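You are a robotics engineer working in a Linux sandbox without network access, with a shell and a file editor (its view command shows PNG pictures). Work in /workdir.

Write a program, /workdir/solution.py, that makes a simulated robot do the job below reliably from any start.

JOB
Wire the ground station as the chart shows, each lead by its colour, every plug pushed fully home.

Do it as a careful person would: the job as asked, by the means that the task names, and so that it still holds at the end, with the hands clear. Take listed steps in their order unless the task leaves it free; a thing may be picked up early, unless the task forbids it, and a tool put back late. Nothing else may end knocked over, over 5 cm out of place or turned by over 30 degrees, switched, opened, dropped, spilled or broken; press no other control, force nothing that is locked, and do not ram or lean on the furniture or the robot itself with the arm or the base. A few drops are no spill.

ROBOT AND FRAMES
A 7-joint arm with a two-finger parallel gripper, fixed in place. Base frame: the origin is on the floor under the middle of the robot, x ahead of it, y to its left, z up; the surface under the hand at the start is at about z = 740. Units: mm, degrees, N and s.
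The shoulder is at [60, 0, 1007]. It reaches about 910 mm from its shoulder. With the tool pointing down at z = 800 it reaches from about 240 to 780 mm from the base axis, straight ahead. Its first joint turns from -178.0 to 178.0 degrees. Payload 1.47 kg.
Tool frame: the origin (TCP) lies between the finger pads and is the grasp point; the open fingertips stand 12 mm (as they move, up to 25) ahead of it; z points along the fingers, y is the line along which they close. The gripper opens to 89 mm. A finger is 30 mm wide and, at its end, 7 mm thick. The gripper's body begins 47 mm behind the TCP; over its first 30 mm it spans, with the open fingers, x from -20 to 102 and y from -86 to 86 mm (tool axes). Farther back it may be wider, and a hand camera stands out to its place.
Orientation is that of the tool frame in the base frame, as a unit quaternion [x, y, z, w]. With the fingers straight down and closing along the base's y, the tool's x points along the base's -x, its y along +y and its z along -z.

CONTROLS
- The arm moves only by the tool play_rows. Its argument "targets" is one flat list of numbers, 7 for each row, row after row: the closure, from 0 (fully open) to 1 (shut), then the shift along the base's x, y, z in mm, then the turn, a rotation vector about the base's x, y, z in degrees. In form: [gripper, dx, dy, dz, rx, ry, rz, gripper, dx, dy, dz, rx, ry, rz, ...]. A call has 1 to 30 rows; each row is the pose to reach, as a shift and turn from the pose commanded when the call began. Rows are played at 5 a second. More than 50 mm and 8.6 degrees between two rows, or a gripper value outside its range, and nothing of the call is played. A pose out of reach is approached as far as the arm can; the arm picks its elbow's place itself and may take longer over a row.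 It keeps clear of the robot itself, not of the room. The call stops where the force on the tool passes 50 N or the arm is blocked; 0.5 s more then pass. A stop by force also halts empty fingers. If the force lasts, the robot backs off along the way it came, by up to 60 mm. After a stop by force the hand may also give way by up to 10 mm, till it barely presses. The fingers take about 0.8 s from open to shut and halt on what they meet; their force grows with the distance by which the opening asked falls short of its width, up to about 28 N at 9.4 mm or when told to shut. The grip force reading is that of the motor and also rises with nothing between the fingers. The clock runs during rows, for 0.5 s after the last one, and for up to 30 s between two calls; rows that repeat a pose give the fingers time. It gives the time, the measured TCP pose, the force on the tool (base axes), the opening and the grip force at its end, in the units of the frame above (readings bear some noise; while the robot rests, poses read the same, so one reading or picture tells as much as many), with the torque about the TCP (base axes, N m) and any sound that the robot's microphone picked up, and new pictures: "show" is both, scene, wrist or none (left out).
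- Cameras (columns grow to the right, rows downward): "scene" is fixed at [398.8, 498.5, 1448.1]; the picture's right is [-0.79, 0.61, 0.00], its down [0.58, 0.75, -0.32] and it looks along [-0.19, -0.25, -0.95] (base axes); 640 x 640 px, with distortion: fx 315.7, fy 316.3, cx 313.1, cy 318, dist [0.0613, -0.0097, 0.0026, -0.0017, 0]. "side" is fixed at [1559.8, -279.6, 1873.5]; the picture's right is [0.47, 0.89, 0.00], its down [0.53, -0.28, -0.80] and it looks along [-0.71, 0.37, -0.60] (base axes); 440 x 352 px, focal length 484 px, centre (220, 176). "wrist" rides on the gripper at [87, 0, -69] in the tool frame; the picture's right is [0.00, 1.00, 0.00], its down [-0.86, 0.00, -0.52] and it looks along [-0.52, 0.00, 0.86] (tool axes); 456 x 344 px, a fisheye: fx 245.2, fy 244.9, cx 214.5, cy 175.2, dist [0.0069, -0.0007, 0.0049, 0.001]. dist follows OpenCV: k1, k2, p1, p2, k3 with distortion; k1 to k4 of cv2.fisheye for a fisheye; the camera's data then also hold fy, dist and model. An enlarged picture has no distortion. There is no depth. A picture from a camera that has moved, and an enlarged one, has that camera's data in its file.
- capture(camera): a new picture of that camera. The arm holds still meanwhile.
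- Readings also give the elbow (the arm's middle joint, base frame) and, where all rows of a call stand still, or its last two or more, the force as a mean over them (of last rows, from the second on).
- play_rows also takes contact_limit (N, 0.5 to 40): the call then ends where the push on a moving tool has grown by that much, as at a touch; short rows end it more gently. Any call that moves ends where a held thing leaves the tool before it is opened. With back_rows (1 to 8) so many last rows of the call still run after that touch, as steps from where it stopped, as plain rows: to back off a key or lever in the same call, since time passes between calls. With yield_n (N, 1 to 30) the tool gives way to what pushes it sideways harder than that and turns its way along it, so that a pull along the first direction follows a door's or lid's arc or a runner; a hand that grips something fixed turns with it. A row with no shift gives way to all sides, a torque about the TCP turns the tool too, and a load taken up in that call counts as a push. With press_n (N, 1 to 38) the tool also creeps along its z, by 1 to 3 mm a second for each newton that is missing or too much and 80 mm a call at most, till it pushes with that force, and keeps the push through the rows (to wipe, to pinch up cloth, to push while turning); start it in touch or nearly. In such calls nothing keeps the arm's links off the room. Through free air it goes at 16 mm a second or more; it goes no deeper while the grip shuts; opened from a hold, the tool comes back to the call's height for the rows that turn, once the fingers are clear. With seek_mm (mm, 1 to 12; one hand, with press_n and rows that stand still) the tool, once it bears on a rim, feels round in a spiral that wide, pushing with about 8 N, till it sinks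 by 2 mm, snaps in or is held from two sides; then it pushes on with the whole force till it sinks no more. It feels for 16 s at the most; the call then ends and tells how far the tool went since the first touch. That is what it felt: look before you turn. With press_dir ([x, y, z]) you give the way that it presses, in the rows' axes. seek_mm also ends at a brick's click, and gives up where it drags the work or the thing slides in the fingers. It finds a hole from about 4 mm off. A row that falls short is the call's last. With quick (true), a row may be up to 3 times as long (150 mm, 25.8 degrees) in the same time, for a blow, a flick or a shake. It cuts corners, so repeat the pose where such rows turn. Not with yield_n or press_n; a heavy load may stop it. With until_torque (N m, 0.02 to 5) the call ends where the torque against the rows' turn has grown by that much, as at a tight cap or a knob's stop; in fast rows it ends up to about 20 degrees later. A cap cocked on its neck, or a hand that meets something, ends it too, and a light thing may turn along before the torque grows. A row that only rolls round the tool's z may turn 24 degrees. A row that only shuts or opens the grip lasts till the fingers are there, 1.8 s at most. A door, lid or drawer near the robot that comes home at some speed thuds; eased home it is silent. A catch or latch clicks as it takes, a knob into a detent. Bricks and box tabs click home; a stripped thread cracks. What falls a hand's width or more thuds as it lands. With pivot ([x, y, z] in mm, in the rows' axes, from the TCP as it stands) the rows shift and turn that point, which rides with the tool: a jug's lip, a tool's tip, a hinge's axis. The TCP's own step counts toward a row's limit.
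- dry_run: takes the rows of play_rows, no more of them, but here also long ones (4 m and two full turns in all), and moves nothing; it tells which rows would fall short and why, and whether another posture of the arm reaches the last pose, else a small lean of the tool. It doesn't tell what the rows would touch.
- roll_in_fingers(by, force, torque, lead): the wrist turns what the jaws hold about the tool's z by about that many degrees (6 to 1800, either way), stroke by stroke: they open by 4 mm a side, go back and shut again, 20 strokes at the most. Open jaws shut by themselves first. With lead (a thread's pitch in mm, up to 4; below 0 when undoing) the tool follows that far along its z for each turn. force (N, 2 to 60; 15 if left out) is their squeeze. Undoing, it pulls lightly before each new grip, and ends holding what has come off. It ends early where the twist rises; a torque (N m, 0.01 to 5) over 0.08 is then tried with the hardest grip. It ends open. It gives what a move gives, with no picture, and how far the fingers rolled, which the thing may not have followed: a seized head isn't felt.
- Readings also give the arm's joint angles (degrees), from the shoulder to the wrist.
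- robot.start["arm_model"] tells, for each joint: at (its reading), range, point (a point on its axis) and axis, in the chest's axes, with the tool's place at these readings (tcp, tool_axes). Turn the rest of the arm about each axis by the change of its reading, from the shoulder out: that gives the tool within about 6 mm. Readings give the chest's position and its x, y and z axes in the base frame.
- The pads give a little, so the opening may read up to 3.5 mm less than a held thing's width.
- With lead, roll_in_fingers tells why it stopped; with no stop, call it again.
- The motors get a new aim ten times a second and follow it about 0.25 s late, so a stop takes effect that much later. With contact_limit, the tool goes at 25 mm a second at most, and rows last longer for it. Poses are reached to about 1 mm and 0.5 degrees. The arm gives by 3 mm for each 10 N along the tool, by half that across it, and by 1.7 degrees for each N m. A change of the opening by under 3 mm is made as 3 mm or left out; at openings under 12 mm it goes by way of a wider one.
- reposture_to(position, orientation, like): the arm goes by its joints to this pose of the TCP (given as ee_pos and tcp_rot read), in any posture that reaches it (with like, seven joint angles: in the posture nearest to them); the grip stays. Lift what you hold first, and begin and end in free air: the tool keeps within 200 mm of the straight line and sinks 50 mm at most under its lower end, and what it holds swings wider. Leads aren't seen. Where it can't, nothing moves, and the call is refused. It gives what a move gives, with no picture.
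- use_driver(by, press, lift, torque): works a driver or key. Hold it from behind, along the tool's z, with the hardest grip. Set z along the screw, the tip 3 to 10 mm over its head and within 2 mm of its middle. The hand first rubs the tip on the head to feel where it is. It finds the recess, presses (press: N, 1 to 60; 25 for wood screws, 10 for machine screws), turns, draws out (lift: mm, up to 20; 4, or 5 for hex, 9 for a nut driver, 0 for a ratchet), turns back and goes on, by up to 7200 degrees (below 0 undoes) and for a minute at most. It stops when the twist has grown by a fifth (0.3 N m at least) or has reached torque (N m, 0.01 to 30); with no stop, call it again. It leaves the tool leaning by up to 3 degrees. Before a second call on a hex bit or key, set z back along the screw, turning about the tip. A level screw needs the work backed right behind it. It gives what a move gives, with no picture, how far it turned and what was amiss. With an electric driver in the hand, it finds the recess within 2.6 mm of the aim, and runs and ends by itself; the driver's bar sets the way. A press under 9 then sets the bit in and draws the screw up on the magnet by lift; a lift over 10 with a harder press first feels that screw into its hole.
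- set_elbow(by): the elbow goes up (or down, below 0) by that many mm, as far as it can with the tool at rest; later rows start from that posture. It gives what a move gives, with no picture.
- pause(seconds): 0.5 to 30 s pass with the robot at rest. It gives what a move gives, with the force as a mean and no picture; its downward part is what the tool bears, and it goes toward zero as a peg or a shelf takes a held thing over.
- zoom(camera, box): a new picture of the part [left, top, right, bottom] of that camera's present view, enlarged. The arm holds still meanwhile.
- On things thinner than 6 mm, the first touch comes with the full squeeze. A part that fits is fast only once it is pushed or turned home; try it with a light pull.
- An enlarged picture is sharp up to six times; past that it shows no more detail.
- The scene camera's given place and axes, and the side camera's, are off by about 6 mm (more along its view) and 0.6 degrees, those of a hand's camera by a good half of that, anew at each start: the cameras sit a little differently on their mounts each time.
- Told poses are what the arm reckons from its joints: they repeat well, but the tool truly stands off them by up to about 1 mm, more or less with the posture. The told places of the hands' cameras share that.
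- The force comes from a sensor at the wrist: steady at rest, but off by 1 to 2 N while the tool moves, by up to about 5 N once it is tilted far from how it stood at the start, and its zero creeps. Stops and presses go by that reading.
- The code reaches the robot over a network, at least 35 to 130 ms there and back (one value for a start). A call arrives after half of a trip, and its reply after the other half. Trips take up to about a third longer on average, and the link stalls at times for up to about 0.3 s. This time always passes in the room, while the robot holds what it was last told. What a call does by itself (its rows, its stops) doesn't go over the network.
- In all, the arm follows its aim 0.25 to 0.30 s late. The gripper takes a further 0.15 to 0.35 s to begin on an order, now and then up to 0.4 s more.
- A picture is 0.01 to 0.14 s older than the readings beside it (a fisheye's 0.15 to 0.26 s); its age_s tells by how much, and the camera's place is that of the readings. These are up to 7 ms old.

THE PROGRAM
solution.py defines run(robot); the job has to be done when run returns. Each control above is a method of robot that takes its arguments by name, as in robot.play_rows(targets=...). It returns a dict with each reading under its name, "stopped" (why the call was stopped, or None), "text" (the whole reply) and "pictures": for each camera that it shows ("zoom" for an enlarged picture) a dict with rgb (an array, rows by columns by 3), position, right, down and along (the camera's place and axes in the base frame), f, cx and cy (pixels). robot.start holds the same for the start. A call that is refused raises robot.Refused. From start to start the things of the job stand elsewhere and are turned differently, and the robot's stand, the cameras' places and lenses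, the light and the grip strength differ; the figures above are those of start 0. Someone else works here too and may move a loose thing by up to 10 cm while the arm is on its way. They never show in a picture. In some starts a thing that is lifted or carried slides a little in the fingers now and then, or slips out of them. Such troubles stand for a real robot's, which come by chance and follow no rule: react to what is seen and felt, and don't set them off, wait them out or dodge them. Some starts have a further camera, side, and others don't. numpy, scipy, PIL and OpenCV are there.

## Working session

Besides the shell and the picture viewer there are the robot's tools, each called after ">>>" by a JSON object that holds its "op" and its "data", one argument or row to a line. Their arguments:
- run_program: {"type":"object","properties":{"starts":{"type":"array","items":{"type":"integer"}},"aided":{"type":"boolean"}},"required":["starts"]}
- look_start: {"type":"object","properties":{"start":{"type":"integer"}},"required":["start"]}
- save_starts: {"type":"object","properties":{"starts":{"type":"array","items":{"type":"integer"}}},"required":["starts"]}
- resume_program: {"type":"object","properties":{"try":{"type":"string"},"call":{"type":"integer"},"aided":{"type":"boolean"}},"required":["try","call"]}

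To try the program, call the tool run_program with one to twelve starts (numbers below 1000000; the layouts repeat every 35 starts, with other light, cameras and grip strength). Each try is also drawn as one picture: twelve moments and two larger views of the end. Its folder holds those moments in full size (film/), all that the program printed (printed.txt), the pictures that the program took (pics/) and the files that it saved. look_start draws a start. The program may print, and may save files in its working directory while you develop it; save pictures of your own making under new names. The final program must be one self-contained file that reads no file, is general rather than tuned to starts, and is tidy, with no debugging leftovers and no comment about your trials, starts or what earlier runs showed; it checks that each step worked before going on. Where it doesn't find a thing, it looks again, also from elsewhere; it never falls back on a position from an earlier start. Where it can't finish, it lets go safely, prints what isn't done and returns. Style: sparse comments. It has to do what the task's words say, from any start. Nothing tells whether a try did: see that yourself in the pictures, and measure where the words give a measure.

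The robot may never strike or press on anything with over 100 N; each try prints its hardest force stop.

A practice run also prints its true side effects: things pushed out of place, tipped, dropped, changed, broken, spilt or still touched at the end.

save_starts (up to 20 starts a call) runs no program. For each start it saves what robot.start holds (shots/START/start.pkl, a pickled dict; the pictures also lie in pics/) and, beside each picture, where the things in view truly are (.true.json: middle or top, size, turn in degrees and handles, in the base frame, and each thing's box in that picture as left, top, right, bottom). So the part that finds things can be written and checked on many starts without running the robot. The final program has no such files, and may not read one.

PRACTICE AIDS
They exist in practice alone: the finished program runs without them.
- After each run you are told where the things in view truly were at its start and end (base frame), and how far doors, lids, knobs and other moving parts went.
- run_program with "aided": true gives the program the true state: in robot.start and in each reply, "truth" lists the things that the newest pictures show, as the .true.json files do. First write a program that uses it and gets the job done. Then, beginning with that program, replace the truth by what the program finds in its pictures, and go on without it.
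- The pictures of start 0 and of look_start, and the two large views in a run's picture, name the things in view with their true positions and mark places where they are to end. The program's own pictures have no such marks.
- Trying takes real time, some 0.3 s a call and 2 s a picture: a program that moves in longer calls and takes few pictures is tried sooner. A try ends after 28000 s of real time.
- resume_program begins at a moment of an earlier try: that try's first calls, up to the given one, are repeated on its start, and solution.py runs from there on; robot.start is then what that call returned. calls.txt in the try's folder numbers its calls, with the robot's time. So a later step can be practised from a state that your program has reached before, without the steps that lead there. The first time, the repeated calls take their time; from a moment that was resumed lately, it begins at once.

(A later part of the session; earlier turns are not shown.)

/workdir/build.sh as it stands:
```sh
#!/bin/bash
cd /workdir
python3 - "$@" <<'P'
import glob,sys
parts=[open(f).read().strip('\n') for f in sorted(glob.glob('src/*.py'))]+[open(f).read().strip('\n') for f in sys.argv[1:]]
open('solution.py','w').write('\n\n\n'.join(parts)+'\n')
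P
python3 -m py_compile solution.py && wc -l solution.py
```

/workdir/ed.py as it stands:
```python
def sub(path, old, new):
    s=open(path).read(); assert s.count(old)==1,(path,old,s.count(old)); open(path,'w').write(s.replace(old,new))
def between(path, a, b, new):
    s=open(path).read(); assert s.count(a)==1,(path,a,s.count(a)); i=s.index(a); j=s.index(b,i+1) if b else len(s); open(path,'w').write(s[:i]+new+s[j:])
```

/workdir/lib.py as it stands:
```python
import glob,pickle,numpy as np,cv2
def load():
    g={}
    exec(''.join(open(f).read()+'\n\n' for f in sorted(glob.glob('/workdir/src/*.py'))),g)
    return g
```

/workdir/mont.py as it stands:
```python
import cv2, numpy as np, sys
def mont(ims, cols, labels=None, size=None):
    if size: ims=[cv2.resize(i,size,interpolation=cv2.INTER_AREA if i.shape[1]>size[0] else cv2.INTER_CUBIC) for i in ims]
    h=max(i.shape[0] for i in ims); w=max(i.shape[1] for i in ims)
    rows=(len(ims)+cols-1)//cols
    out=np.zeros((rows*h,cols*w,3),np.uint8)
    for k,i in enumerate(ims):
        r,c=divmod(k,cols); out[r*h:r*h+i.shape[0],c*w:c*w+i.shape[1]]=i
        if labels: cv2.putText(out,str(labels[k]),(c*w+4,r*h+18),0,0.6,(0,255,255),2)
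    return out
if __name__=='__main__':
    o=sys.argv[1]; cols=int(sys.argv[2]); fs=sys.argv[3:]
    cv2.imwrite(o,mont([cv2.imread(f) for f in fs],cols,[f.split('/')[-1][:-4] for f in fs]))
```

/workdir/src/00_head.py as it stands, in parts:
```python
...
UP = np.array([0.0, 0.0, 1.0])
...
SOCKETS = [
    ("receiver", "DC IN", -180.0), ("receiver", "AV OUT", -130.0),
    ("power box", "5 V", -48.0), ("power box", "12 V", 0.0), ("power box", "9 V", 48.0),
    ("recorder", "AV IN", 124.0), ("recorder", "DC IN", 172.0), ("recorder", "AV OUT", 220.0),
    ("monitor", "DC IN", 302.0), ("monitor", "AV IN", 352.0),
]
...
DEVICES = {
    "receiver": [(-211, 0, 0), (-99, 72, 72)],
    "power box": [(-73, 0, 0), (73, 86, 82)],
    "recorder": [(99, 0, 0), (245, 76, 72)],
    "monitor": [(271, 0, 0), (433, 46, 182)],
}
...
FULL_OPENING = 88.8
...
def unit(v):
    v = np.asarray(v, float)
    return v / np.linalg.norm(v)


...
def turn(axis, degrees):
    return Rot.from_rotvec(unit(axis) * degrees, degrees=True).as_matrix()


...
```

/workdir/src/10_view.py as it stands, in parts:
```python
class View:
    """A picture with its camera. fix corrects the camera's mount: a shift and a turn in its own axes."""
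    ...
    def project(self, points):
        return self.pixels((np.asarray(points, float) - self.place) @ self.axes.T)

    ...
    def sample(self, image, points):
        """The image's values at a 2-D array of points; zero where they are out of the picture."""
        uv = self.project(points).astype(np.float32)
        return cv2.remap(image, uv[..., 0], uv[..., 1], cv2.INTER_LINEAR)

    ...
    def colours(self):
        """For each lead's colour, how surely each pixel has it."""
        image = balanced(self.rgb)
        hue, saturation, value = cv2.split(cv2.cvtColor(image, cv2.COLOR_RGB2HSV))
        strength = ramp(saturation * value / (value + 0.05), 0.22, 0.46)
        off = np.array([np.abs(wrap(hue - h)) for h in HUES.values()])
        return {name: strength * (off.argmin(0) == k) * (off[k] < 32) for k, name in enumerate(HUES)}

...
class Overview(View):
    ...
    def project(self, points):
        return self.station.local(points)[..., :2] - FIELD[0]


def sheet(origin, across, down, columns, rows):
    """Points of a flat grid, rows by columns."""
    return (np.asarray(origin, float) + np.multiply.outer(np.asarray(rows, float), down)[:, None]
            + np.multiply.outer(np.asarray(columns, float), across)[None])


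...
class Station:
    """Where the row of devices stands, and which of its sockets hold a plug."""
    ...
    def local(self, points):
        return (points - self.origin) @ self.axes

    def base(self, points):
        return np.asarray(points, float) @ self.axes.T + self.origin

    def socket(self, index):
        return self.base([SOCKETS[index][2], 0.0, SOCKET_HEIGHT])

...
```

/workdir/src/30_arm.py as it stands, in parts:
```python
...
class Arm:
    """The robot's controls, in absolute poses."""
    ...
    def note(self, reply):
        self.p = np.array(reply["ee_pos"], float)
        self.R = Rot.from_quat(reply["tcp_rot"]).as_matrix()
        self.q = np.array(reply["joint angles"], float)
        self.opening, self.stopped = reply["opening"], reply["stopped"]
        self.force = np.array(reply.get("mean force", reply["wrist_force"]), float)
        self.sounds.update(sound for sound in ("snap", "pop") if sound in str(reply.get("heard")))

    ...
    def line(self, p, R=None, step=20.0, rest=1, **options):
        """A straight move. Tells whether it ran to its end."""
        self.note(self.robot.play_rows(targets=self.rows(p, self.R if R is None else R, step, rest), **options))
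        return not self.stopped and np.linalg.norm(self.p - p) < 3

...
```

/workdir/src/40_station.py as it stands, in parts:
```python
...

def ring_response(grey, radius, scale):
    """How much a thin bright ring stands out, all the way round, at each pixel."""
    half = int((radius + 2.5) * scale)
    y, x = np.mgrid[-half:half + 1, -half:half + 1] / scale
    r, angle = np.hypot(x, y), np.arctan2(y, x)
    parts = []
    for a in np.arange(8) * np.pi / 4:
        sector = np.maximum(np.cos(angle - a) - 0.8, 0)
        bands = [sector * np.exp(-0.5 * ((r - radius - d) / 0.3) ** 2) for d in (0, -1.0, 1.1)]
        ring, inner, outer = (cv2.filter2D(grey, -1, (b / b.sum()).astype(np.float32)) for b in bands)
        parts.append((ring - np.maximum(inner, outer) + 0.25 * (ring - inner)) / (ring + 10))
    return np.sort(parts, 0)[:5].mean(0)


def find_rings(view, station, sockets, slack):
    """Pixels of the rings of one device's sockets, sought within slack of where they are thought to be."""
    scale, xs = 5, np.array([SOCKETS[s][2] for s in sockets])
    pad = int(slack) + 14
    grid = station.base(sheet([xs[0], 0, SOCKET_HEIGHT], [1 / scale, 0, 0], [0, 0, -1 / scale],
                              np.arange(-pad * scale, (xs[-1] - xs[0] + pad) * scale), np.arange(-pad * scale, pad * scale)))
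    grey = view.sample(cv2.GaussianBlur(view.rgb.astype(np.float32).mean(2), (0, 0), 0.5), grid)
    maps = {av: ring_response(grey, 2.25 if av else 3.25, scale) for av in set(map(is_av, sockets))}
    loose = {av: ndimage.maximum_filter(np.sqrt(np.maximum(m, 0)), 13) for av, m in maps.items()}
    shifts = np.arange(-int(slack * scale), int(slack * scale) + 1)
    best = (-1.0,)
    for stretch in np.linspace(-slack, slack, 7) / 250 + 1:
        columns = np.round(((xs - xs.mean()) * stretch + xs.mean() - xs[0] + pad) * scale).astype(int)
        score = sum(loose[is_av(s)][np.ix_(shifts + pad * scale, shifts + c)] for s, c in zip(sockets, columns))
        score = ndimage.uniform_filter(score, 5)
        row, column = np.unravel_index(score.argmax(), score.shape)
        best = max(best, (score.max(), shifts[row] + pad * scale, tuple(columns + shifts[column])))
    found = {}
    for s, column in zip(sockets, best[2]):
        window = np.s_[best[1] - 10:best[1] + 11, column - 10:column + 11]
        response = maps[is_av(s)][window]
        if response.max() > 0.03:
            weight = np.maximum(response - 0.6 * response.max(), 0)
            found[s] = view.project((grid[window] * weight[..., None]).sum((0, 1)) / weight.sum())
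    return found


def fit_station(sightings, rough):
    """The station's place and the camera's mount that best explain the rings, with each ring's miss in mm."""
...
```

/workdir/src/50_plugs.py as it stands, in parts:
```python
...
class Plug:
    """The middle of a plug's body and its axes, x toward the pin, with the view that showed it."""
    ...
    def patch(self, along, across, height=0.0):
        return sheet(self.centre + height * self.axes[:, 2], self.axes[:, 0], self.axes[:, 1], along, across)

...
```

View /workdir/tmp/m.png

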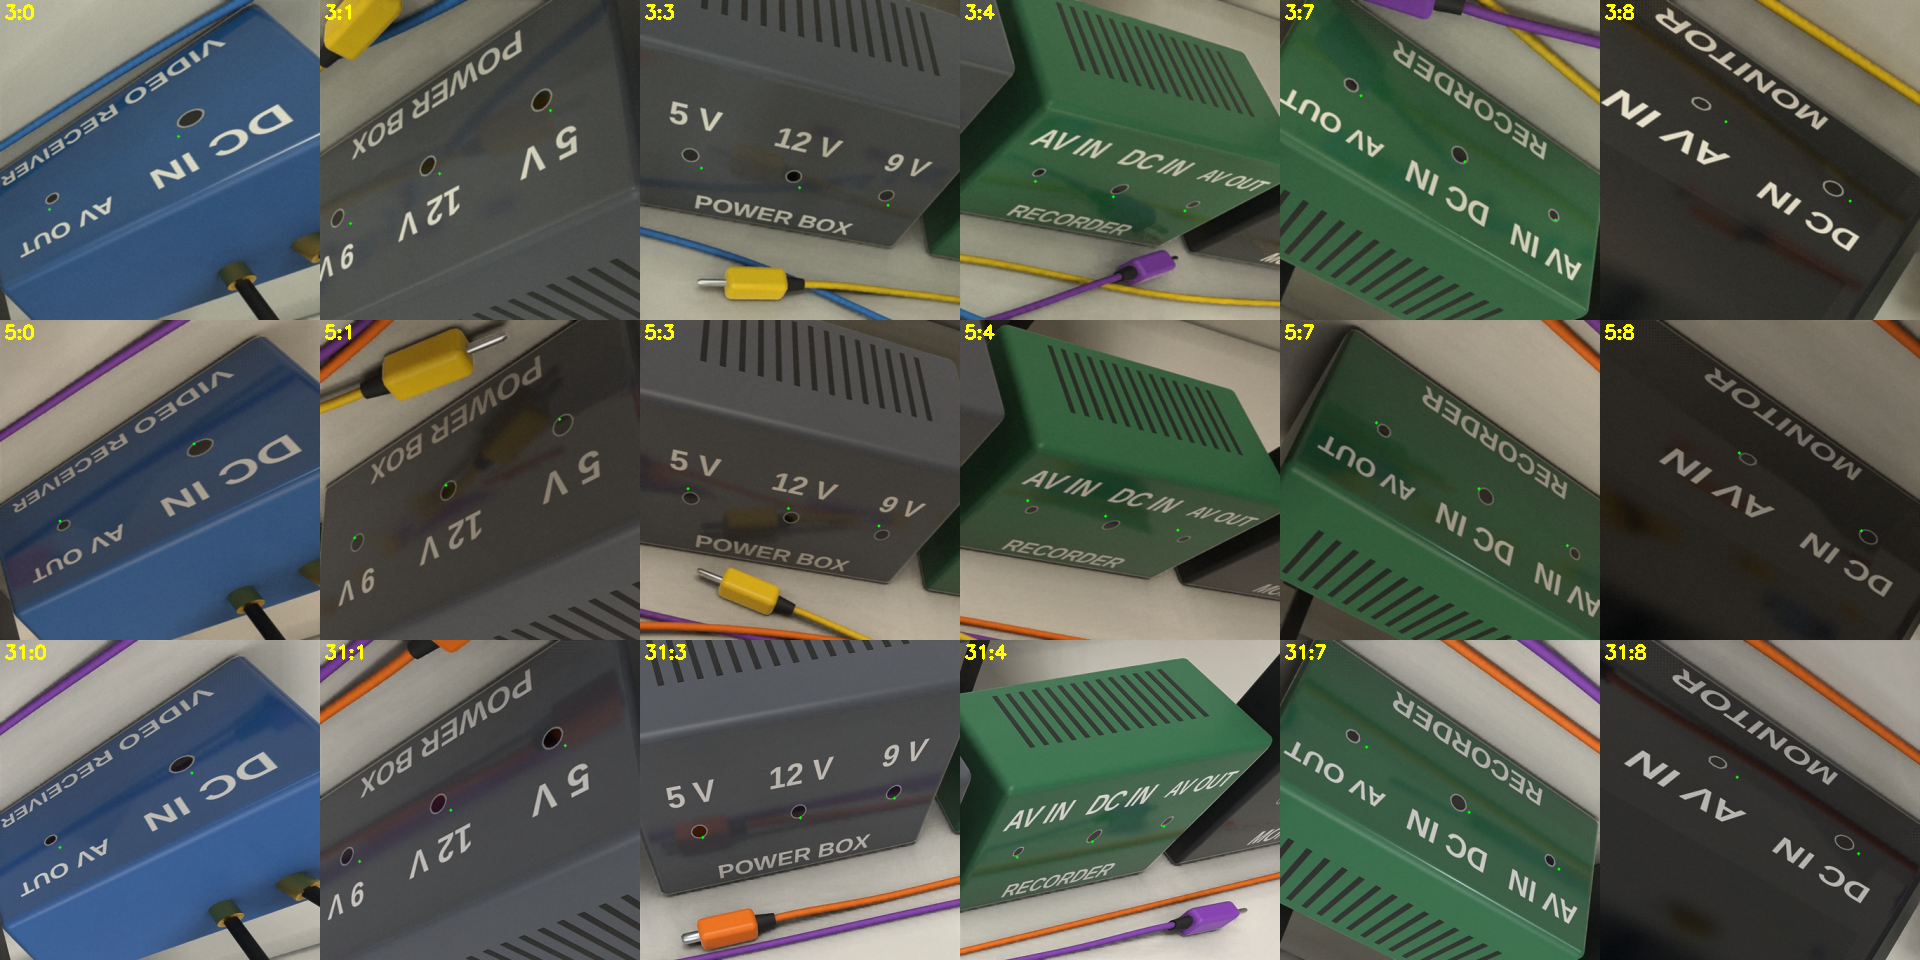

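```bash
cd /workdir && cat > tmp/t14.py <<'E'
import sys; sys.path.insert(0,'/workdir')
from lib import *; from mont import mont
G=load(); globals().update({k:v for k,v in G.items() if not k.startswith('__')})
groups = {name: [s for s, socket in enumerate(SOCKETS) if socket[0] == name] for name in DEVICES}
seq=["receiver", "power box","receiver", "power box", "recorder","power box", "recorder","recorder", "monitor","recorder", "monitor"]
ims=[];lab=[]
for s,xy in ((3,(108,546,90)),(5,(264,498,90)),(31,(444,-312,0))):
    L=[e for t,e in pickle.load(open(f'runs/013_start{s}/log.pkl','rb')) if t=='pic'][:11]
    for k in (0,1,3,4,7,8):
        e=L[k]; st=Station(*xy); v=View(e['pic'])
        im=v.rgb[...,::-1].copy()
        for j,uv in find_rings(v,st,groups[seq[k]],22).items():
            cv2.circle(im,tuple(int(x) for x in uv),16,(0,255,0),2)
        ims.append(im); lab.append(f'{s}:{k}')
cv2.imwrite('tmp/m.png',mont(ims,6,lab,(260,260)))
E
python3 tmp/t14.py
```

```text
(no output)
```

View /workdir/tmp/m.png

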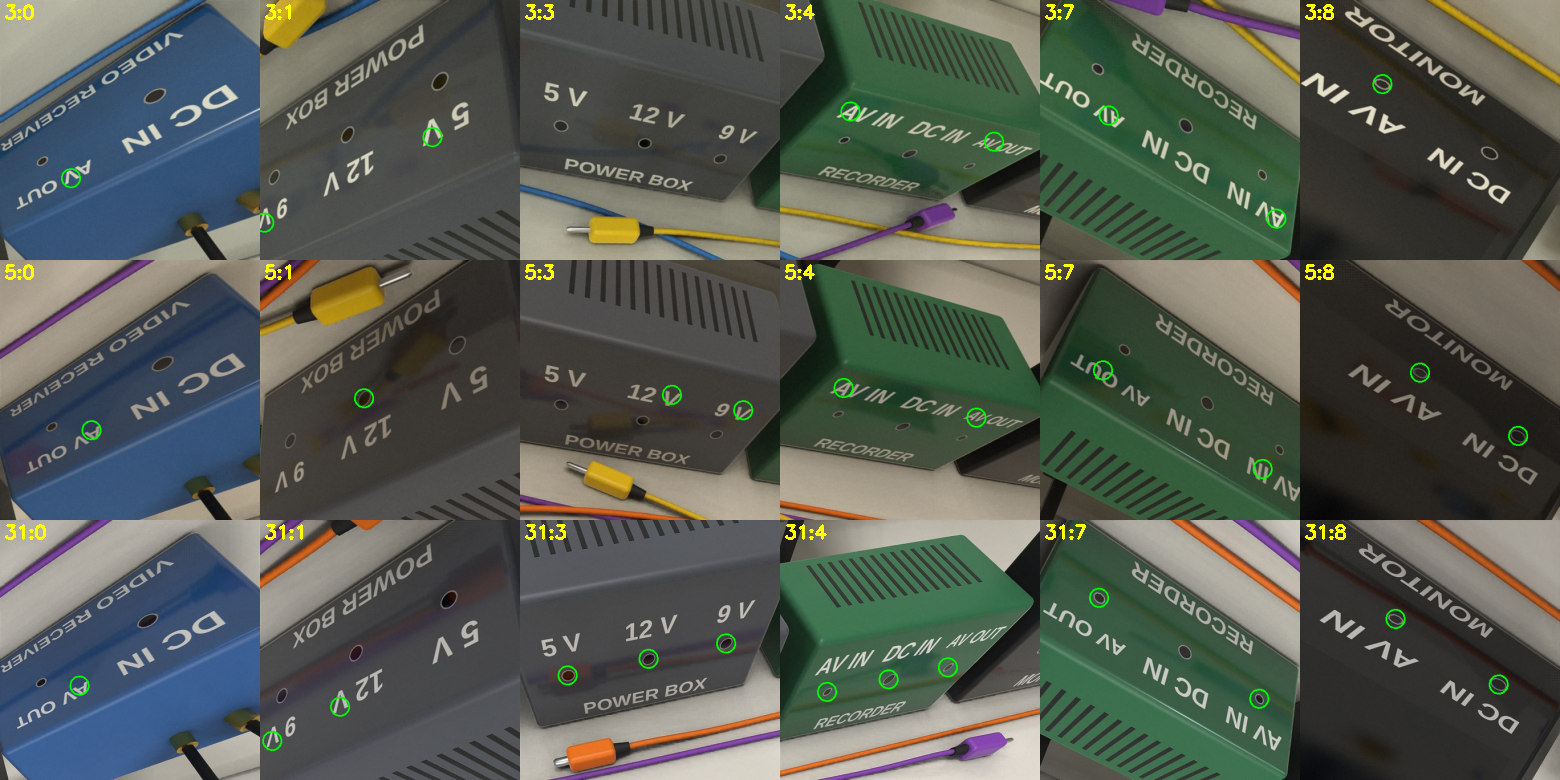

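```bash
cd /workdir && cat > tmp/t15.py <<'E'
import sys; sys.path.insert(0,'/workdir')
from lib import *; from mont import mont
G=load(); globals().update({k:v for k,v in G.items() if not k.startswith('__')})
groups = {name: [s for s, socket in enumerate(SOCKETS) if socket[0] == name] for name in DEVICES}
seq=["receiver", "power box","receiver", "power box", "recorder","power box", "recorder","recorder", "monitor","recorder", "monitor"]
ims=[];lab=[]
for run,xy in (('013_start3',(110,540,90)),('013_start5',(260,490,90)),('013_start31',(440,-310,0)),('013_start30',(210,540,90)),('012_start4',(440,-110,0))):
    L=[e for t,e in pickle.load(open(f'runs/{run}/log.pkl','rb')) if t=='pic'][:11]
    for k,j in ((0,0),(0,1),(1,3),(3,2),(3,3),(4,6),(4,7),(7,6),(7,7),(8,8),(8,9)):
        e=L[k]; st=Station(*xy); v=View(e['pic'])
        g=st.base(sheet([SOCKETS[j][2],0,40],[1,0,0],[0,0,-1],np.arange(-12,12,0.15),np.arange(-12,12,0.15)))
        ims.append(v.sample(v.rgb,g)[...,::-1]); lab.append('')
cv2.imwrite('tmp/m.png',mont(ims,11,lab))
E
python3 tmp/t15.py
```

```text
(no output)
```

View /workdir/tmp/m.png

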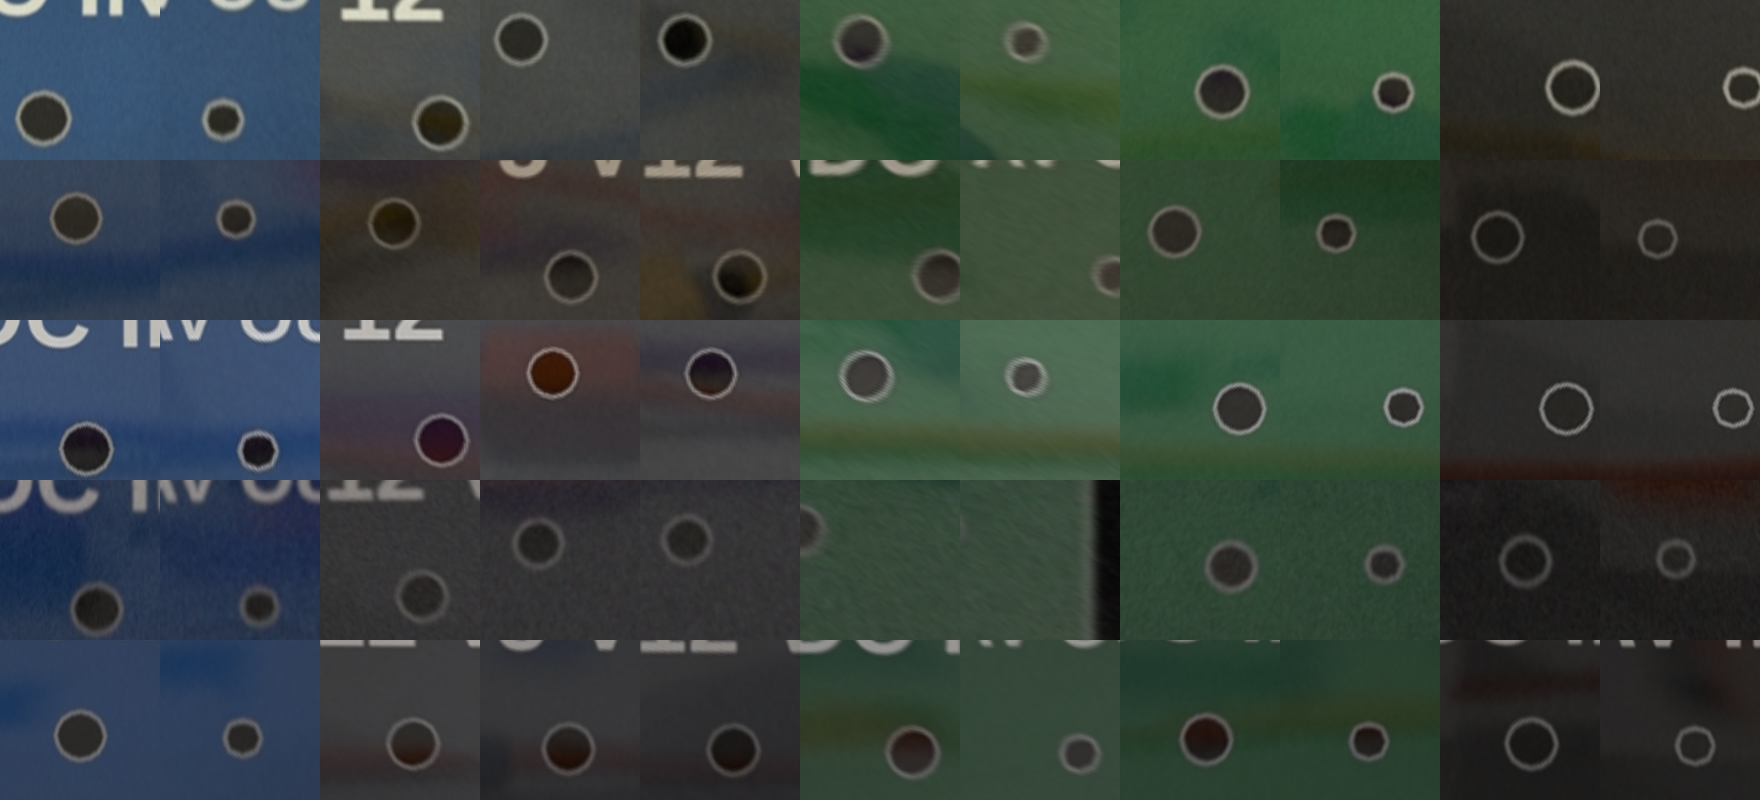

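```bash
cd /workdir && cat > tmp/e1.py <<'E'
import sys; sys.path.insert(0,'/workdir')
from ed import *
between('src/40_station.py','def ring_response','def find_rings','''def ring_response(grey, radius, scale):
    """How much a thin bright ring stands out, all the way round, from a plain face at each pixel."""
    half = int((radius + 4.5) * scale)
    y, x = np.mgrid[-half:half + 1, -half:half + 1] / scale
    r, angle = np.hypot(x, y), np.arctan2(y, x)

    def mean(image, weights):
        return cv2.filter2D(image, -1, (weights / weights.sum()).astype(np.float32))

    parts = []
    for a in np.arange(8) * np.pi / 4:
        sector = np.maximum(np.cos(angle - a) - 0.8, 0)
        ring, inner, outer = (mean(grey, sector * np.exp(-0.5 * ((r - radius - d) / 0.3) ** 2)) for d in (0, -1.1, 1.1))
        parts.append(ring - np.maximum(inner, outer) + 0.25 * (ring - inner))
    detail = (cv2.GaussianBlur(grey, (0, 0), 0.3 * scale) - cv2.GaussianBlur(grey, (0, 0), 0.7 * scale)) ** 2
    unrest = np.sqrt(np.abs(mean(detail, (r > radius + 2) & (r < radius + 4.5))))
    return np.sort(parts, 0)[:5].mean(0) / (unrest + 1)


''')
sub('src/40_station.py','2.25 if av else 3.25','2.6 if av else 3.65')
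sub('src/40_station.py','astype(np.float32).mean(2), (0, 0), 0.5), grid)','astype(np.float32) @ np.float32([0.6, 0.2, 0.2]), (0, 0), 0.5), grid)')
sub('src/40_station.py','response.max() > 0.03','response.max() > 1.5')
E
python3 tmp/e1.py; cat > tmp/t16.py <<'E'
import sys,os; sys.path.insert(0,'/workdir')
from lib import *
G=load(); globals().update({k:v for k,v in G.items() if not k.startswith('__')})
np.set_printoptions(precision=1,suppress=True,linewidth=200)
groups = {name: [s for s, socket in enumerate(SOCKETS) if socket[0] == name] for name in DEVICES}
seq=["receiver", "power box","receiver", "power box", "recorder","power box", "recorder","recorder", "monitor","recorder", "monitor"]
for run in sorted(glob.glob('runs/01[23]_*')):
    if not os.path.exists(run+'/log.pkl'): continue
    s=int(run.split('start')[1])
    L=[e for t,e in pickle.load(open(f'{run}/log.pkl','rb')) if t=='pic'][:11]
    station=Station(*L[0]['station'][:3])
    fitted,fix=station,np.zeros(6); out=[]
    for slack in (22,4):
        sightings=[(e['pic'],find_rings(View(e['pic'],fix),fitted,groups[d],slack)) for e,d in zip(L,seq)]
        fitted,fix,misses=fit_station(sightings,station); out+=[len(misses),int((misses<1.5).sum())]
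    print(run,out,'%.2f %.2f'%(np.median(misses),misses.max()),fitted.origin[:2],'%.2f'%fitted.facing,fix)
E
python3 tmp/t16.py
```

```text
runs/012_start0 [29, 29, 29, 29] 0.21 1.34 [308.3 489.4] 90.01 [-2.  -0.4  2.7 -0.  -0.  -0.1]
runs/012_start18 [29, 27, 29, 27] 0.61 2.78 [160.5 588.9] 90.44 [-0.3  0.9 -1.7  0.   0.   0.3]
runs/012_start4 [29, 29, 29, 29] 0.39 0.76 [ 438.8 -110.3] 0.02 [-0.1  2.3  0.  -0.1 -0.2  0.1]
runs/013_start15 [29, 29, 29, 29] 0.33 0.80 [159.5 490.1] 89.96 [ 0.8 -1.8  6.5 -0.1  0.2 -0. ]
runs/013_start22 [29, 29, 29, 29] 0.45 1.31 [210.6 540.5] 90.31 [ 0.5 -0.6  0.8 -0.1  0.1 -0. ]
runs/013_start25 [29, 29, 29, 29] 0.47 1.45 [ 439.  -260.3] -0.03 [-1.7  1.4 -2.  -0.2 -0.3  0.3]
runs/013_start27 [29, 29, 29, 29] 0.41 1.17 [159.2 589.6] 90.18 [-0.9 -1.3 -3.3 -0.  -0.2  0.1]
runs/013_start3 [29, 29, 29, 29] 0.36 1.01 [109.7 540.1] 90.05 [ 4.1  1.9  8.8 -0.   0.1  0.1]
runs/013_start30 [29, 29, 29, 29] 0.29 0.79 [209.6 540.4] 90.06 [ 3.1  4.9 -3.8 -0.2  0.1 -0.3]
runs/013_start31 [29, 22, 29, 22] 0.58 2.35 [ 438.9 -311. ] 0.02 [ 2.6  2.1  2.7  0.  -0.   0.1]
runs/013_start5 [29, 29, 29, 29] 0.25 0.82 [259.4 488.1] 90.18 [ 0.4 -2.9 -0.7  0.   0.4  0.4]
runs/013_start8 [29, 29, 29, 29] 0.31 0.63 [210.7 489.9] 90.03 [-2.8  1.1 -4.8  0.4  0.  -0.1]
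```

```bash
cd /workdir && cat >> tmp/t16.py <<'E'
    if s in (18,31): print('   ',[ (list(r)[0],np.round(m,1).tolist()) for (_,r),m in zip(sightings,np.split(misses,np.cumsum([len(r) for _,r in sightings])))])
E
sed -i "s#runs/01\[23\]_\*#runs/01[23]_start[13][81]#" tmp/t16.py; python3 tmp/t16.py | cut -c1-400
cat > tmp/t17.py <<'E'
import sys,os; sys.path.insert(0,'/workdir')
from lib import *
G=load(); globals().update({k:v for k,v in G.items() if not k.startswith('__')})
np.set_printoptions(precision=1,suppress=True,linewidth=200)
COL={0:'red',3:'red',1:'yellow',5:'yellow',2:'blue',6:'blue',4:'orange',8:'orange',7:'purple',9:'purple'}
def measure(view,station,socket,colour):
    home=Plug(colour,station.socket(socket)-15*station.inward,turn(UP,station.facing))
    along,across=np.arange(-45,25,0.1),np.arange(-8,8.1,0.5)
    rgb=view.sample(view.rgb.astype(np.float32),home.patch(along,across,4.0))
    own=view.sample(view.colours[colour],home.patch(along,across,4.0))
    mid=np.average(across,weights=own[:,np.abs(along+3)<9].sum(1)+1e-6)
    prof=rgb[np.abs(across-mid)<1.6].mean(0); prof=np.ptp(prof,axis=1)
    level_=np.median(prof[np.abs(along+3)<9])
    b=prof>0.55*level_
    lab,_=ndimage.label(b); k=lab[np.argmin(np.abs(along+3))]; idx=np.flatnonzero(lab==k)
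    return 15-along[idx[-1]], -15-along[idx[0]], mid
for run in ['012_start0','012_start18']+['013_start%d'%s for s in (8,15,22,25,27,30,31)]:
    L=[e for t,e in pickle.load(open(f'runs/{run}/log.pkl','rb')) if t=='pic'][-10:]
    r=np.array([measure(View(e['pic'],e['fix']),Station(*e['station'][:3]),k,COL[k]) for k,e in enumerate(L)])
    print(run,'front',r[:,0],'back',r[:,1])
E
python3 tmp/t17.py
```

```text
runs/012_start18 [29, 27, 29, 27] 0.61 2.78 [160.5 588.9] 90.44 [-0.3  0.9 -1.7  0.   0.   0.3]
    [(0, [0.9, 1.3]), (2, [1.1, 1.3, 1.5]), (0, [2.8, 2.2]), (2, [0.3, 0.2, 0.1]), (5, [0.2, 0.1, 0.2]), (2, [0.8, 0.6, 0.6]), (5, [0.9, 0.9, 0.8]), (5, [0.6, 0.4, 0.3]), (8, [0.5, 1.1]), (5, [0.2, 0.3, 0.3]), (8, [0.3, 0.8])]
runs/013_start31 [29, 22, 29, 22] 0.58 2.35 [ 438.9 -311. ] 0.02 [ 2.6  2.1  2.7  0.  -0.   0.1]
    [(0, [2.3, 2.0]), (2, [0.4, 0.4, 0.5]), (0, [0.3, 0.2]), (2, [0.1, 0.1, 0.0]), (5, [0.1, 0.1, 0.1]), (2, [0.3, 0.4, 0.5]), (5, [0.6, 0.6, 0.6]), (5, [1.9, 1.9, 2.0]), (8, [1.5, 2.1]), (5, [0.7, 1.0, 1.3]), (8, [1.0, 1.0])]
012_start0 front [-0.2  0.2 -1.  -0.2  0.2 -1.2 -1.1 -1.2 -1.  -0.9] back [-0.4 -0.  -1.  -0.2  0.2 -1.1 -1.1 -1.2 -1.3 -0.9]
012_start18 front [-0.8 -0.6 -0.3  0.1  0.7  1.7  1.4  1.8  2.2  3.3] back [-1.1 -1.  -0.5 -0.1  0.5  1.6  1.3  1.5  2.1  3. ]
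013_start8 front [-0.1  0.1 -0.2  0.2  0.2  0.1  0.4  0.5  0.7  0.7] back [-0.4 -0.  -0.2 -0.  -0.3 -0.   0.4  0.1  0.6  0.5]
013_start15 front [-0.   0.4 -0.1 -0.2  2.8  0.7  0.3  0.1 -0.4 -0.4] back [-0.2  0.2 -0.1 -0.6  2.8  0.6 -0.  -0.2 -0.  -0.6]
013_start22 front [-0.1 -0.1 -0.2  0.3  1.   0.4  0.8  1.1  1.6  1.7] back [-0.3 -0.4 -0.6  0.1  0.6  0.3  0.7  0.8  1.6  1.6]
013_start25 front [-0.3 -0.2  0.5 -0.  -0.5  0.1 -0.4 -0.2  0.3 -0.1] back [-0.5 -0.4  0.4 -0.1 -0.6 -0.1 -0.5 -0.4  0.3 -0.2]
013_start27 front [-0.5 -0.6 -0.1 -0.1  0.3 -0.   0.4  0.5  1.9  1.2] back [-0.8 -0.9  0.1 -0.3  0.2 -0.1  0.2  0.2  2.   1. ]
013_start30 front [0.4 0.6 0.7 0.5 0.5 1.1 1.  0.4 0.3 0.7] back [ 0.4  0.4  0.6  0.2  0.3  1.   0.7  0.1 -0.4  0.5]
013_start31 front [-1.5 -1.2 -0.6 -0.6 -0.5  0.4 -0.3  0.2  0.2  0.6] back [-1.5 -1.3 -0.7 -0.9 -0.5  0.3 -0.4 -0.1 -0.1  0.5]
```

```bash
cd /workdir && sed -n 385,472p runs/013_start27/trace.txt | grep -v " pic$" | grep -v "rows.*\] 13.3 " | cut -c1-118; grep -h "tried" runs/013_start*/trace.txt | awk '$9>0 {print $8}' | sort -n | tr '\n' ' '
```

```text
. push left 3.9 [  9.3 -29.2   8.3] [-2.  -3.9 -0. ]
. push left 3.7 [  9.1 -32.4   8.2] [-2.1 -3.7 -0. ]
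. push left 3.7 [  9.1 -32.4   8.2] [-2.1 -3.7 -0. ]
. tried 0 0 left 3.7 force 39 0 [-2.3 -3.4 -0. ]
   #285 432s rows [352.8 -47.9  67.5] [-0.4, -19.0, 8.9] 0.0 [ 36  92 -46   0 -93 -61 114] stopped in row 2: the force
. TROUBLE the purple plug slipped out
   #286 435s rows [348.2 -38.9 126.3] [-0.2, 0.0, -0.2] 20.1 [ 38  85 -47   4 -93 -64 116]  
   #287 438s rp [ 685.8 -487.5  536.8] [ -1  33   1  64 -68  -9  44] dq 1  
   #288 441s rp [ 288.  -185.8  270.1] [ 27   9  17 103  10  58 -51] dq 4  
   #292 443s rp [-150.5 -186.1  270.5] [109 -25 -10 138  -8  52  14] dq 4  
   #296 446s rp [ 289.  -132.   146.4] [ 63  24 -14 103   3  45  18] dq 1  
. inspect 9 7.904739001489774
   #298 448s rows [ 287.7 -131.5  146.9] [-0.23, -0.17, -0.29] 22.8 [ 63  24 -14 103   3  45  19]  
   #299 451s rp [351.9 -65.6 122.7] [  38   36    7   96   68   32 -103] dq 0  
   #300 453s rows [351.8 -47.8  84.9] [0.0, 0.0, -0.4] 22.8 [  38   42    9   93   70   28 -105]  
   #301 455s rows [352.3 -41.3  61.8] [-0.25, -0.03, -0.2] 22.8 [  38   46    9   90   70   27 -107]  
   #302 457s rows [352.3 -41.3  61.8] [-0.32, 0.01, -0.12] 17.9 [  38   46    9   90   70   27 -107]  
. push left 8.3 [-0.1  0.   0.1] [ 0.3 -8.3 -0.7]
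   #303 458s rows [352.4 -41.2  61.9] [-2.45, -5.16, 1.56] 17.9 [  39   46    9   90   70   28 -107]  
. push left 8.2 [-2.2 -5.1  1.8] [ 0.4 -8.2 -0.6]
   #304 460s rows [352.6 -41.1  61.8] [-4.3, -10.07, 3.11] 17.9 [  39   46    9   90   69   28 -106]  
. push left 8.1 [ -4.1 -10.    3.3] [ 0.6 -8.1 -0.7]
   #305 461s rows [352.8 -40.9  61.7] [-5.67, -14.35, 3.59] 17.9 [  39   46    9   90   68   28 -105]  
. push left 7.9 [ -5.5 -14.3   3.8] [ 0.8 -7.9 -0.8]
   #306 462s rows [352.9 -40.4  61.3] [-7.41, -18.85, 4.9] 17.9 [  40   46    8   89   68   28 -104]  
. push left 7.4 [ -7.2 -18.8   5.1] [ 0.9 -7.4 -1.2]
   #307 464s rows [353.3 -39.9  60.8] [-8.64, -23.44, 5.34] 18.2 [  40   46    8   89   68   28 -104]  
. push left 6.9 [ -8.5 -23.4   5.5] [ 1.3 -6.9 -1.7]
   #308 465s rows [353.3 -38.3  60.4] [-8.5, -24.5, 5.01] 18.2 [  40   46    8   89   68   28 -104]  
. push left 5.3 [ -8.3 -24.4   5.2] [ 1.3 -5.3 -2.1]
   #309 467s rows [353.5 -36.4  60.3] [-9.74, -27.41, 5.66] 18.2 [  40   46    8   88   67   28 -103]  
. push left 3.4 [ -9.6 -27.4   5.9] [ 1.5 -3.4 -2.2]
   #310 468s rows [353.1 -34.6  59.9] [-8.93, -27.64, 4.69] 17.9 [  40   47    8   88   67   28 -102]  
. push left 1.6 [ -8.8 -27.6   4.9] [ 1.1 -1.6 -2.6]
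. push left -3.9 [ -8.4 -25.8   5.3] [ 0.8  3.9 -0.9]
. push left -4.0 [-1.2 -6.4  1.8] [ 0.7  4.  -0.9]
. push left -4.0 [ -3.9 -12.    3.4] [ 0.8  4.  -0.9]
. push left -4.0 [ -6.5 -17.8   5.1] [ 0.8  4.  -0.8]
. push left -4.0 [ -9.1 -23.5   6.8] [ 0.8  4.  -0.8]
. push left -4.1 [-11.2 -28.7   7.2] [ 0.8  4.1 -0.7]
. push left -4.1 [-13.2 -35.    8.8] [ 0.8  4.1 -0.7]
. push left -4.1 [-15.1 -40.1   9.3] [ 0.8  4.1 -0.6]
. push left -4.0 [-17.  -45.7  10.8] [ 0.8  4.  -0.7]
. push left -4.1 [-3.3 -9.4  2.3] [ 0.8  4.1 -0.6]
. push left -4.1 [ -6.  -15.2   4. ] [ 0.8  4.1 -0.6]
. push left -4.1 [ -8.6 -21.    5.7] [ 0.8  4.1 -0.5]
. push left -4.1 [-10.6 -27.    7.3] [ 0.9  4.1 -0.5]
. push left -4.2 [-13.  -32.7   9. ] [ 0.9  4.2 -0.4]
. push left -4.2 [-13.  -36.5   8.7] [ 0.8  4.2 -0.4]
. push left -4.3 [-15.4 -42.2  10.4] [ 0.8  4.3 -0.3]
. reseat 9 -4.296506380738756 [-16.7 -47.4  10.6]
   #329 494s rows [347.7 -41.9  64. ] [-0.2, -0.04, -0.43] 22.0 [  40   45    9   91   65   27 -101]  
   #330 496s rows [348.6 -49.6  86.7] [-0.1, 0.2, -0.5] 22.0 [  39   41    8   93   64   28 -100]  
   #331 498s rows [348.3 -77.1 160.9] [-0.2, -0.2, -0.4] 22.0 [ 38  30   6  98  59  34 -93]  
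. survey #331 [0, 3, 4, 8, 9] 5
. option purple 7 [-53. -64.] 74 28.3 ((10, 0, 0, 0, 4), np.float64(1.9))
. === next purple 7
3 9 9 9 10 10 10 10 10 10 11 11 11 11 11 11 11 11 11 12 12 12 12 13 13 13 13 13 14 14 14 14 14 15 15 15 15 15 15 15 15 15 16 16 16 16 16 16 16 16 17 17 17 17 17 17 17 17 17 17 18 18 18 18 18 18 18 18 18 18 18 19 19 19 19 19 20 20 20 20 20 21 21 21 22 22 22 23 25 28 
```

```bash
cd /workdir && for s in 8 15 22 25 27 30 31 34; do grep "close \|touch \|opening \|TROUBLE\|tug plan" runs/013_start$s/trace.txt | sed 's/np.float64//g' | grep -B4 TROUBLE | grep -v "^--" | cut -c1-110 | sed "s/^/$s /"; done | head -70; tail -5 runs/013_start34/trace.txt | cut -c1-150; grep -h "real" runs/013*/trace.txt
```

```text
8 . close [0.3 1.  0. ] ((10, -8, 12, 0, 0), (1.6), 'clutter', (0.0), 'bite', 165)
8 . touch 8.25
8 . TROUBLE something is in the way of the fingers
8 . touch -0.62
8 . opening 12.9
8 . close [ 1.2 -1.6  0. ] ((10, 0, 0, 0, 4), (3.8), 'clutter', (0.61), 'bite', 89)
8 . touch 7.78
8 . TROUBLE something is in the way of the fingers
8 . close [ 1.2 -0.6  0. ] ((19, 0, 12, 0, 4), (5.5), 'clutter', (0.72), 'bite', 43)
8 . tug plan None
8 . touch 8.54
8 . TROUBLE something is in the way of the fingers
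8 . opening 13.3
8 . close [ 1.4 -1.1  0. ] ((19, 0, -12, 0, 4), (5.6), 'clutter', (0.74), 'bite', 43)
8 . tug plan None
8 . touch 5.84
8 . TROUBLE something is in the way of the fingers
15 . touch 0.31
15 . opening 3.1
15 . close [2.3 0.2 0. ] ((10, 0, 0, 0, 4), (5.0), 'clutter', (0.91), 'bite', 89)
15 . tug plan None
15 . TROUBLE the blue plug has moved
15 . close [2.4 0.7 0. ] ((19, 0, 12, 0, 4), (6.2), 'clutter', (0.9), 'bite', 43)
15 . tug plan None
15 . touch 0.04
15 . opening 13.3
15 . TROUBLE the blue lead got caught or slipped
22 . opening 13.1
22 . close [-1.1 -1.4  0. ] ((47, 0, 0, 0, 0), (0.2), 'clutter', (0.0), 'bite', 84)
22 . touch 1.08
22 . opening 18.2
22 . TROUBLE the fingers didn't shut on what they were to take
25 . close [ 0.2 -0.7  0. ] ((10, -8, 0, 0, 0), (0.4), 'clutter', (0.0), 'bite', 161)
25 . touch -0.19
25 . opening 13.7
25 . TROUBLE the fingers didn't shut on what they were to take
25 . opening 12.9
25 . close [-1.  -0.1  0. ] ((47, 0, 0, 0, 0), (9.9), 'clutter', (2.14), 'bite', 84)
25 . tug plan None
25 . touch 12.08
25 . TROUBLE something is in the way of the fingers
25 . opening 12.9
25 . close [ 1.7 -0.8  0. ] ((10, 0, 0, 0, 0), (10.0), 'clutter', (3.55), 'bite', 181)
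25 . tug plan None
25 . touch 10.58
25 . TROUBLE something is in the way of the fingers
25 . close [-0.4  0.9  0. ] ((0, 0, 180, 22, 0), (7.4), 'clutter', (0.63), 'bite', 110)
25 . tug plan ((7.2), array([ 156.8, -157.1]), array([-214.1,   50.6]), array([  65.2, -131.1]))
25 . touch 3.81
25 . opening 0.0
25 . TROUBLE the fingers didn't shut on what they were to take
25 . close [ 1.1 -0.1  0. ] ((0, 0, 0, 22, 0), (7.1), 'clutter', (0.56), 'bite', 110)
25 . tug plan ((8.7), array([ 109.2, -173. ]), array([-92.4,  76.6]), array([ 179.4, -149.4]))
25 . touch 3.01
25 . opening 0.0
25 . TROUBLE the fingers didn't shut on what they were to take
25 . close [ 0.6 -0.7  0. ] ((0, 0, 0, 22, 0), (7.1), 'clutter', (0.56), 'bite', 110)
25 . tug plan ((11.0), array([ 168.5, -160.5]), array([-214.6,   48.4]), array([  66.7, -134.1]))
25 . touch 3.41
25 . opening 0.0
25 . TROUBLE the fingers didn't shut on what they were to take
27 . opening 13.3
27 . close [ 2.2 -0.8  0. ] ((47, 0, 0, 0, 0), (0.2), 'clutter', (0.0), 'bite', 84)
27 . touch -0.22
27 . opening 12.9
27 . TROUBLE the purple plug slipped out
27 . close [-0.9 -2.4  0. ] ((10, 0, 0, 0, 4), (2.5), 'clutter', (0.19), 'bite', 89)
27 . touch 4.08
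27 . TROUBLE something is in the way of the fingers
27 . opening 12.9
. opening 13.3
   #393 573s rows [-45.3 -62.2  74.8] [0.0, -0.7, -0.4] 13.3 [  69   22    5  119   30   36 -115]  
   #394 pic
. hold [-0.8 -1.4  0.7] [-0.4  0.   0.4 -0. ] raw [-0.8 -0.5  0.4  0.2]
   #396 576s rows [-44.9 -61.5 115.5] [-0.2, -0.6, -0.3] 13.3 [  69   17    5  118   27   41 -111]  
. real 2256 s, cpu 134 s, sim 1015 s
. real 1882 s, cpu 100 s, sim 915 s
. real 1926 s, cpu 152 s, sim 993 s
. real 2074 s, cpu 136 s, sim 1122 s
. real 161 s, cpu 53 s, sim 72 s
. real 1801 s, cpu 125 s, sim 872 s
. real 1944 s, cpu 163 s, sim 1021 s
. real 182 s, cpu 54 s, sim 66 s
. real 1640 s, cpu 110 s, sim 791 s
```

```bash
cd /workdir && sed -n 376,380p runs/013_start30/calls.txt && cat > tmp/x1.py <<'E'
def run(robot):
    np.set_printoptions(precision=1, suppress=True, linewidth=200)
    st = Station(209.6, 540.4, 90.06)
    arm = Arm.__new__(Arm); arm.robot = robot; arm.sounds = Counter(); arm.closure = 1 - 22 / FULL_OPENING; arm.note(robot.start)
    def say(tag): print(tag, st.local(arm.p), arm.force, arm.opening, (arm.stopped or '')[:30])
    def pics(tag):
        w = robot.capture(camera='wrist')['pictures']['wrist']['rgb']
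        s = View(robot.capture(camera='scene')['pictures']['scene']); u, v = s.project(arm.p).astype(int)
        z = robot.zoom(camera='scene', box=[int(u - 45), int(v - 45), int(u + 45), int(v + 45)])['pictures']['zoom']['rgb']
        w2 = robot.zoom(camera='wrist', box=[130, 110, 300, 280])['pictures']['zoom']['rgb']
        cv2.imwrite(tag + '.png', np.hstack([cv2.resize(x, (456, 400)) for x in (w, w2, z)])[..., ::-1])
    say('start'); pics('a'); low = arm.p
    arm.line(arm.p + 240 * UP, contact_limit=4); say('up'); pics('b')
    pull = unit(arm.force * [1, 1, 0])
    arm.line(low + 25 * UP, contact_limit=4); say('down')
    arm.line(arm.p + 35 * pull, contact_limit=4); say('along'); pics('c')
    arm.line(arm.p + 220 * UP, contact_limit=4); say('up')
E
./build.sh tmp/x1.py
```

```text
376 614.3 s play_rows
377 615.9 s play_rows
378 617.2 s play_rows
379 619.5 s play_rows
380 621.0 s reposture_to
1611 solution.py
```

>>> {"op": "resume_program", "data": {
  "try": "013_start30",
  "call": 377
}}

```text
start 30: the program ran to its end; ended at 637 s after 16 calls; force stops 0; side effects: none; picture: runs/014_start30/film.png
truly, at the start (base frame, mm): red lead middle [245.0, 346.0, 743.0]; red plug middle [3.0, 355.0, 746.0], turned 88.0 degrees; red plug middle [488.0, 346.0, 746.0], turned -87.0 degrees; yellow lead middle [347.0, 326.0, 743.0]; yellow plug middle [102.0, 321.0, 746.0], turned 91.0 degrees; yellow plug middle [592.0, 331.0, 746.0], turned -88.0 degrees; blue lead middle [247.0, 393.0, 743.0]; blue plug middle [4.0, 386.0, 746.0], turned 92.0 degrees; blue plug middle [490.0, 400.0, 746.0], turned -88.0 degrees; orange lead middle [349.0, 474.0, 743.0]; orange plug middle [106.0, 478.0, 746.0], turned 89.0 degrees; orange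 plug middle [592.0, 471.0, 746.0], turned -89.0 degrees; purple lead middle [249.0, 486.0, 743.0]; purple plug middle [4.0, 492.0, 746.0], turned 89.0 degrees; purple plug middle [494.0, 480.0, 746.0], turned -91.0 degrees
truly, at the end (base frame, mm): red lead middle [193.0, 466.0, 768.0]; red plug middle [31.0, 524.0, 780.0], turned 2.0 degrees; red plug middle [210.0, 525.0, 780.0], turned 1.0 degrees; yellow lead middle [219.0, 415.0, 758.0]; yellow plug middle [80.0, 527.0, 780.0], turned 0.0 degrees; yellow plug middle [334.0, 527.0, 780.0], turned 0.0 degrees; blue lead middle [299.0, 416.0, 758.0]; blue plug middle [163.0, 524.0, 780.0], turned 2.0 degrees; blue plug middle [383.0, 524.0, 780.0], turned 3.0 degrees; orange lead middle [559.0, 408.0, 744.0]; orange plug middle [334.0, 406.0, 746.0], turned -92.0 degrees; orange plug middle [710.0, 552.0, 746.0], turned 169.0 degrees; purple lead middle [422.0, 462.0, 761.0]; purple plug middle [429.0, 527.0, 780.0], turned -1.0 degrees; purple plug middle [562.0, 527.0, 780.0], turned -1.0 degrees
start [ 118.9 -132.6   27.8] [-0.1  0.5  0.8] 21.5 
up [ 118.5 -131.6  105.4] [-0.2  1.1 -0.5] 21.5 stopped in row 5: the force on
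down [ 118.8 -133.9   52.2] [0.  0.  0.6] 22.0 
along [113.  -99.6  52.4] [ 0.3 -0.3  0.9] 22.0 
up [112.4 -99.6 272.2] [ 0.1 -0.1  0.7] 22.0
```

```bash
cd /workdir && python3 mont.py tmp/m.png 1 runs/014_start30/{a,b,c}.png
```

```text
(no output)
```

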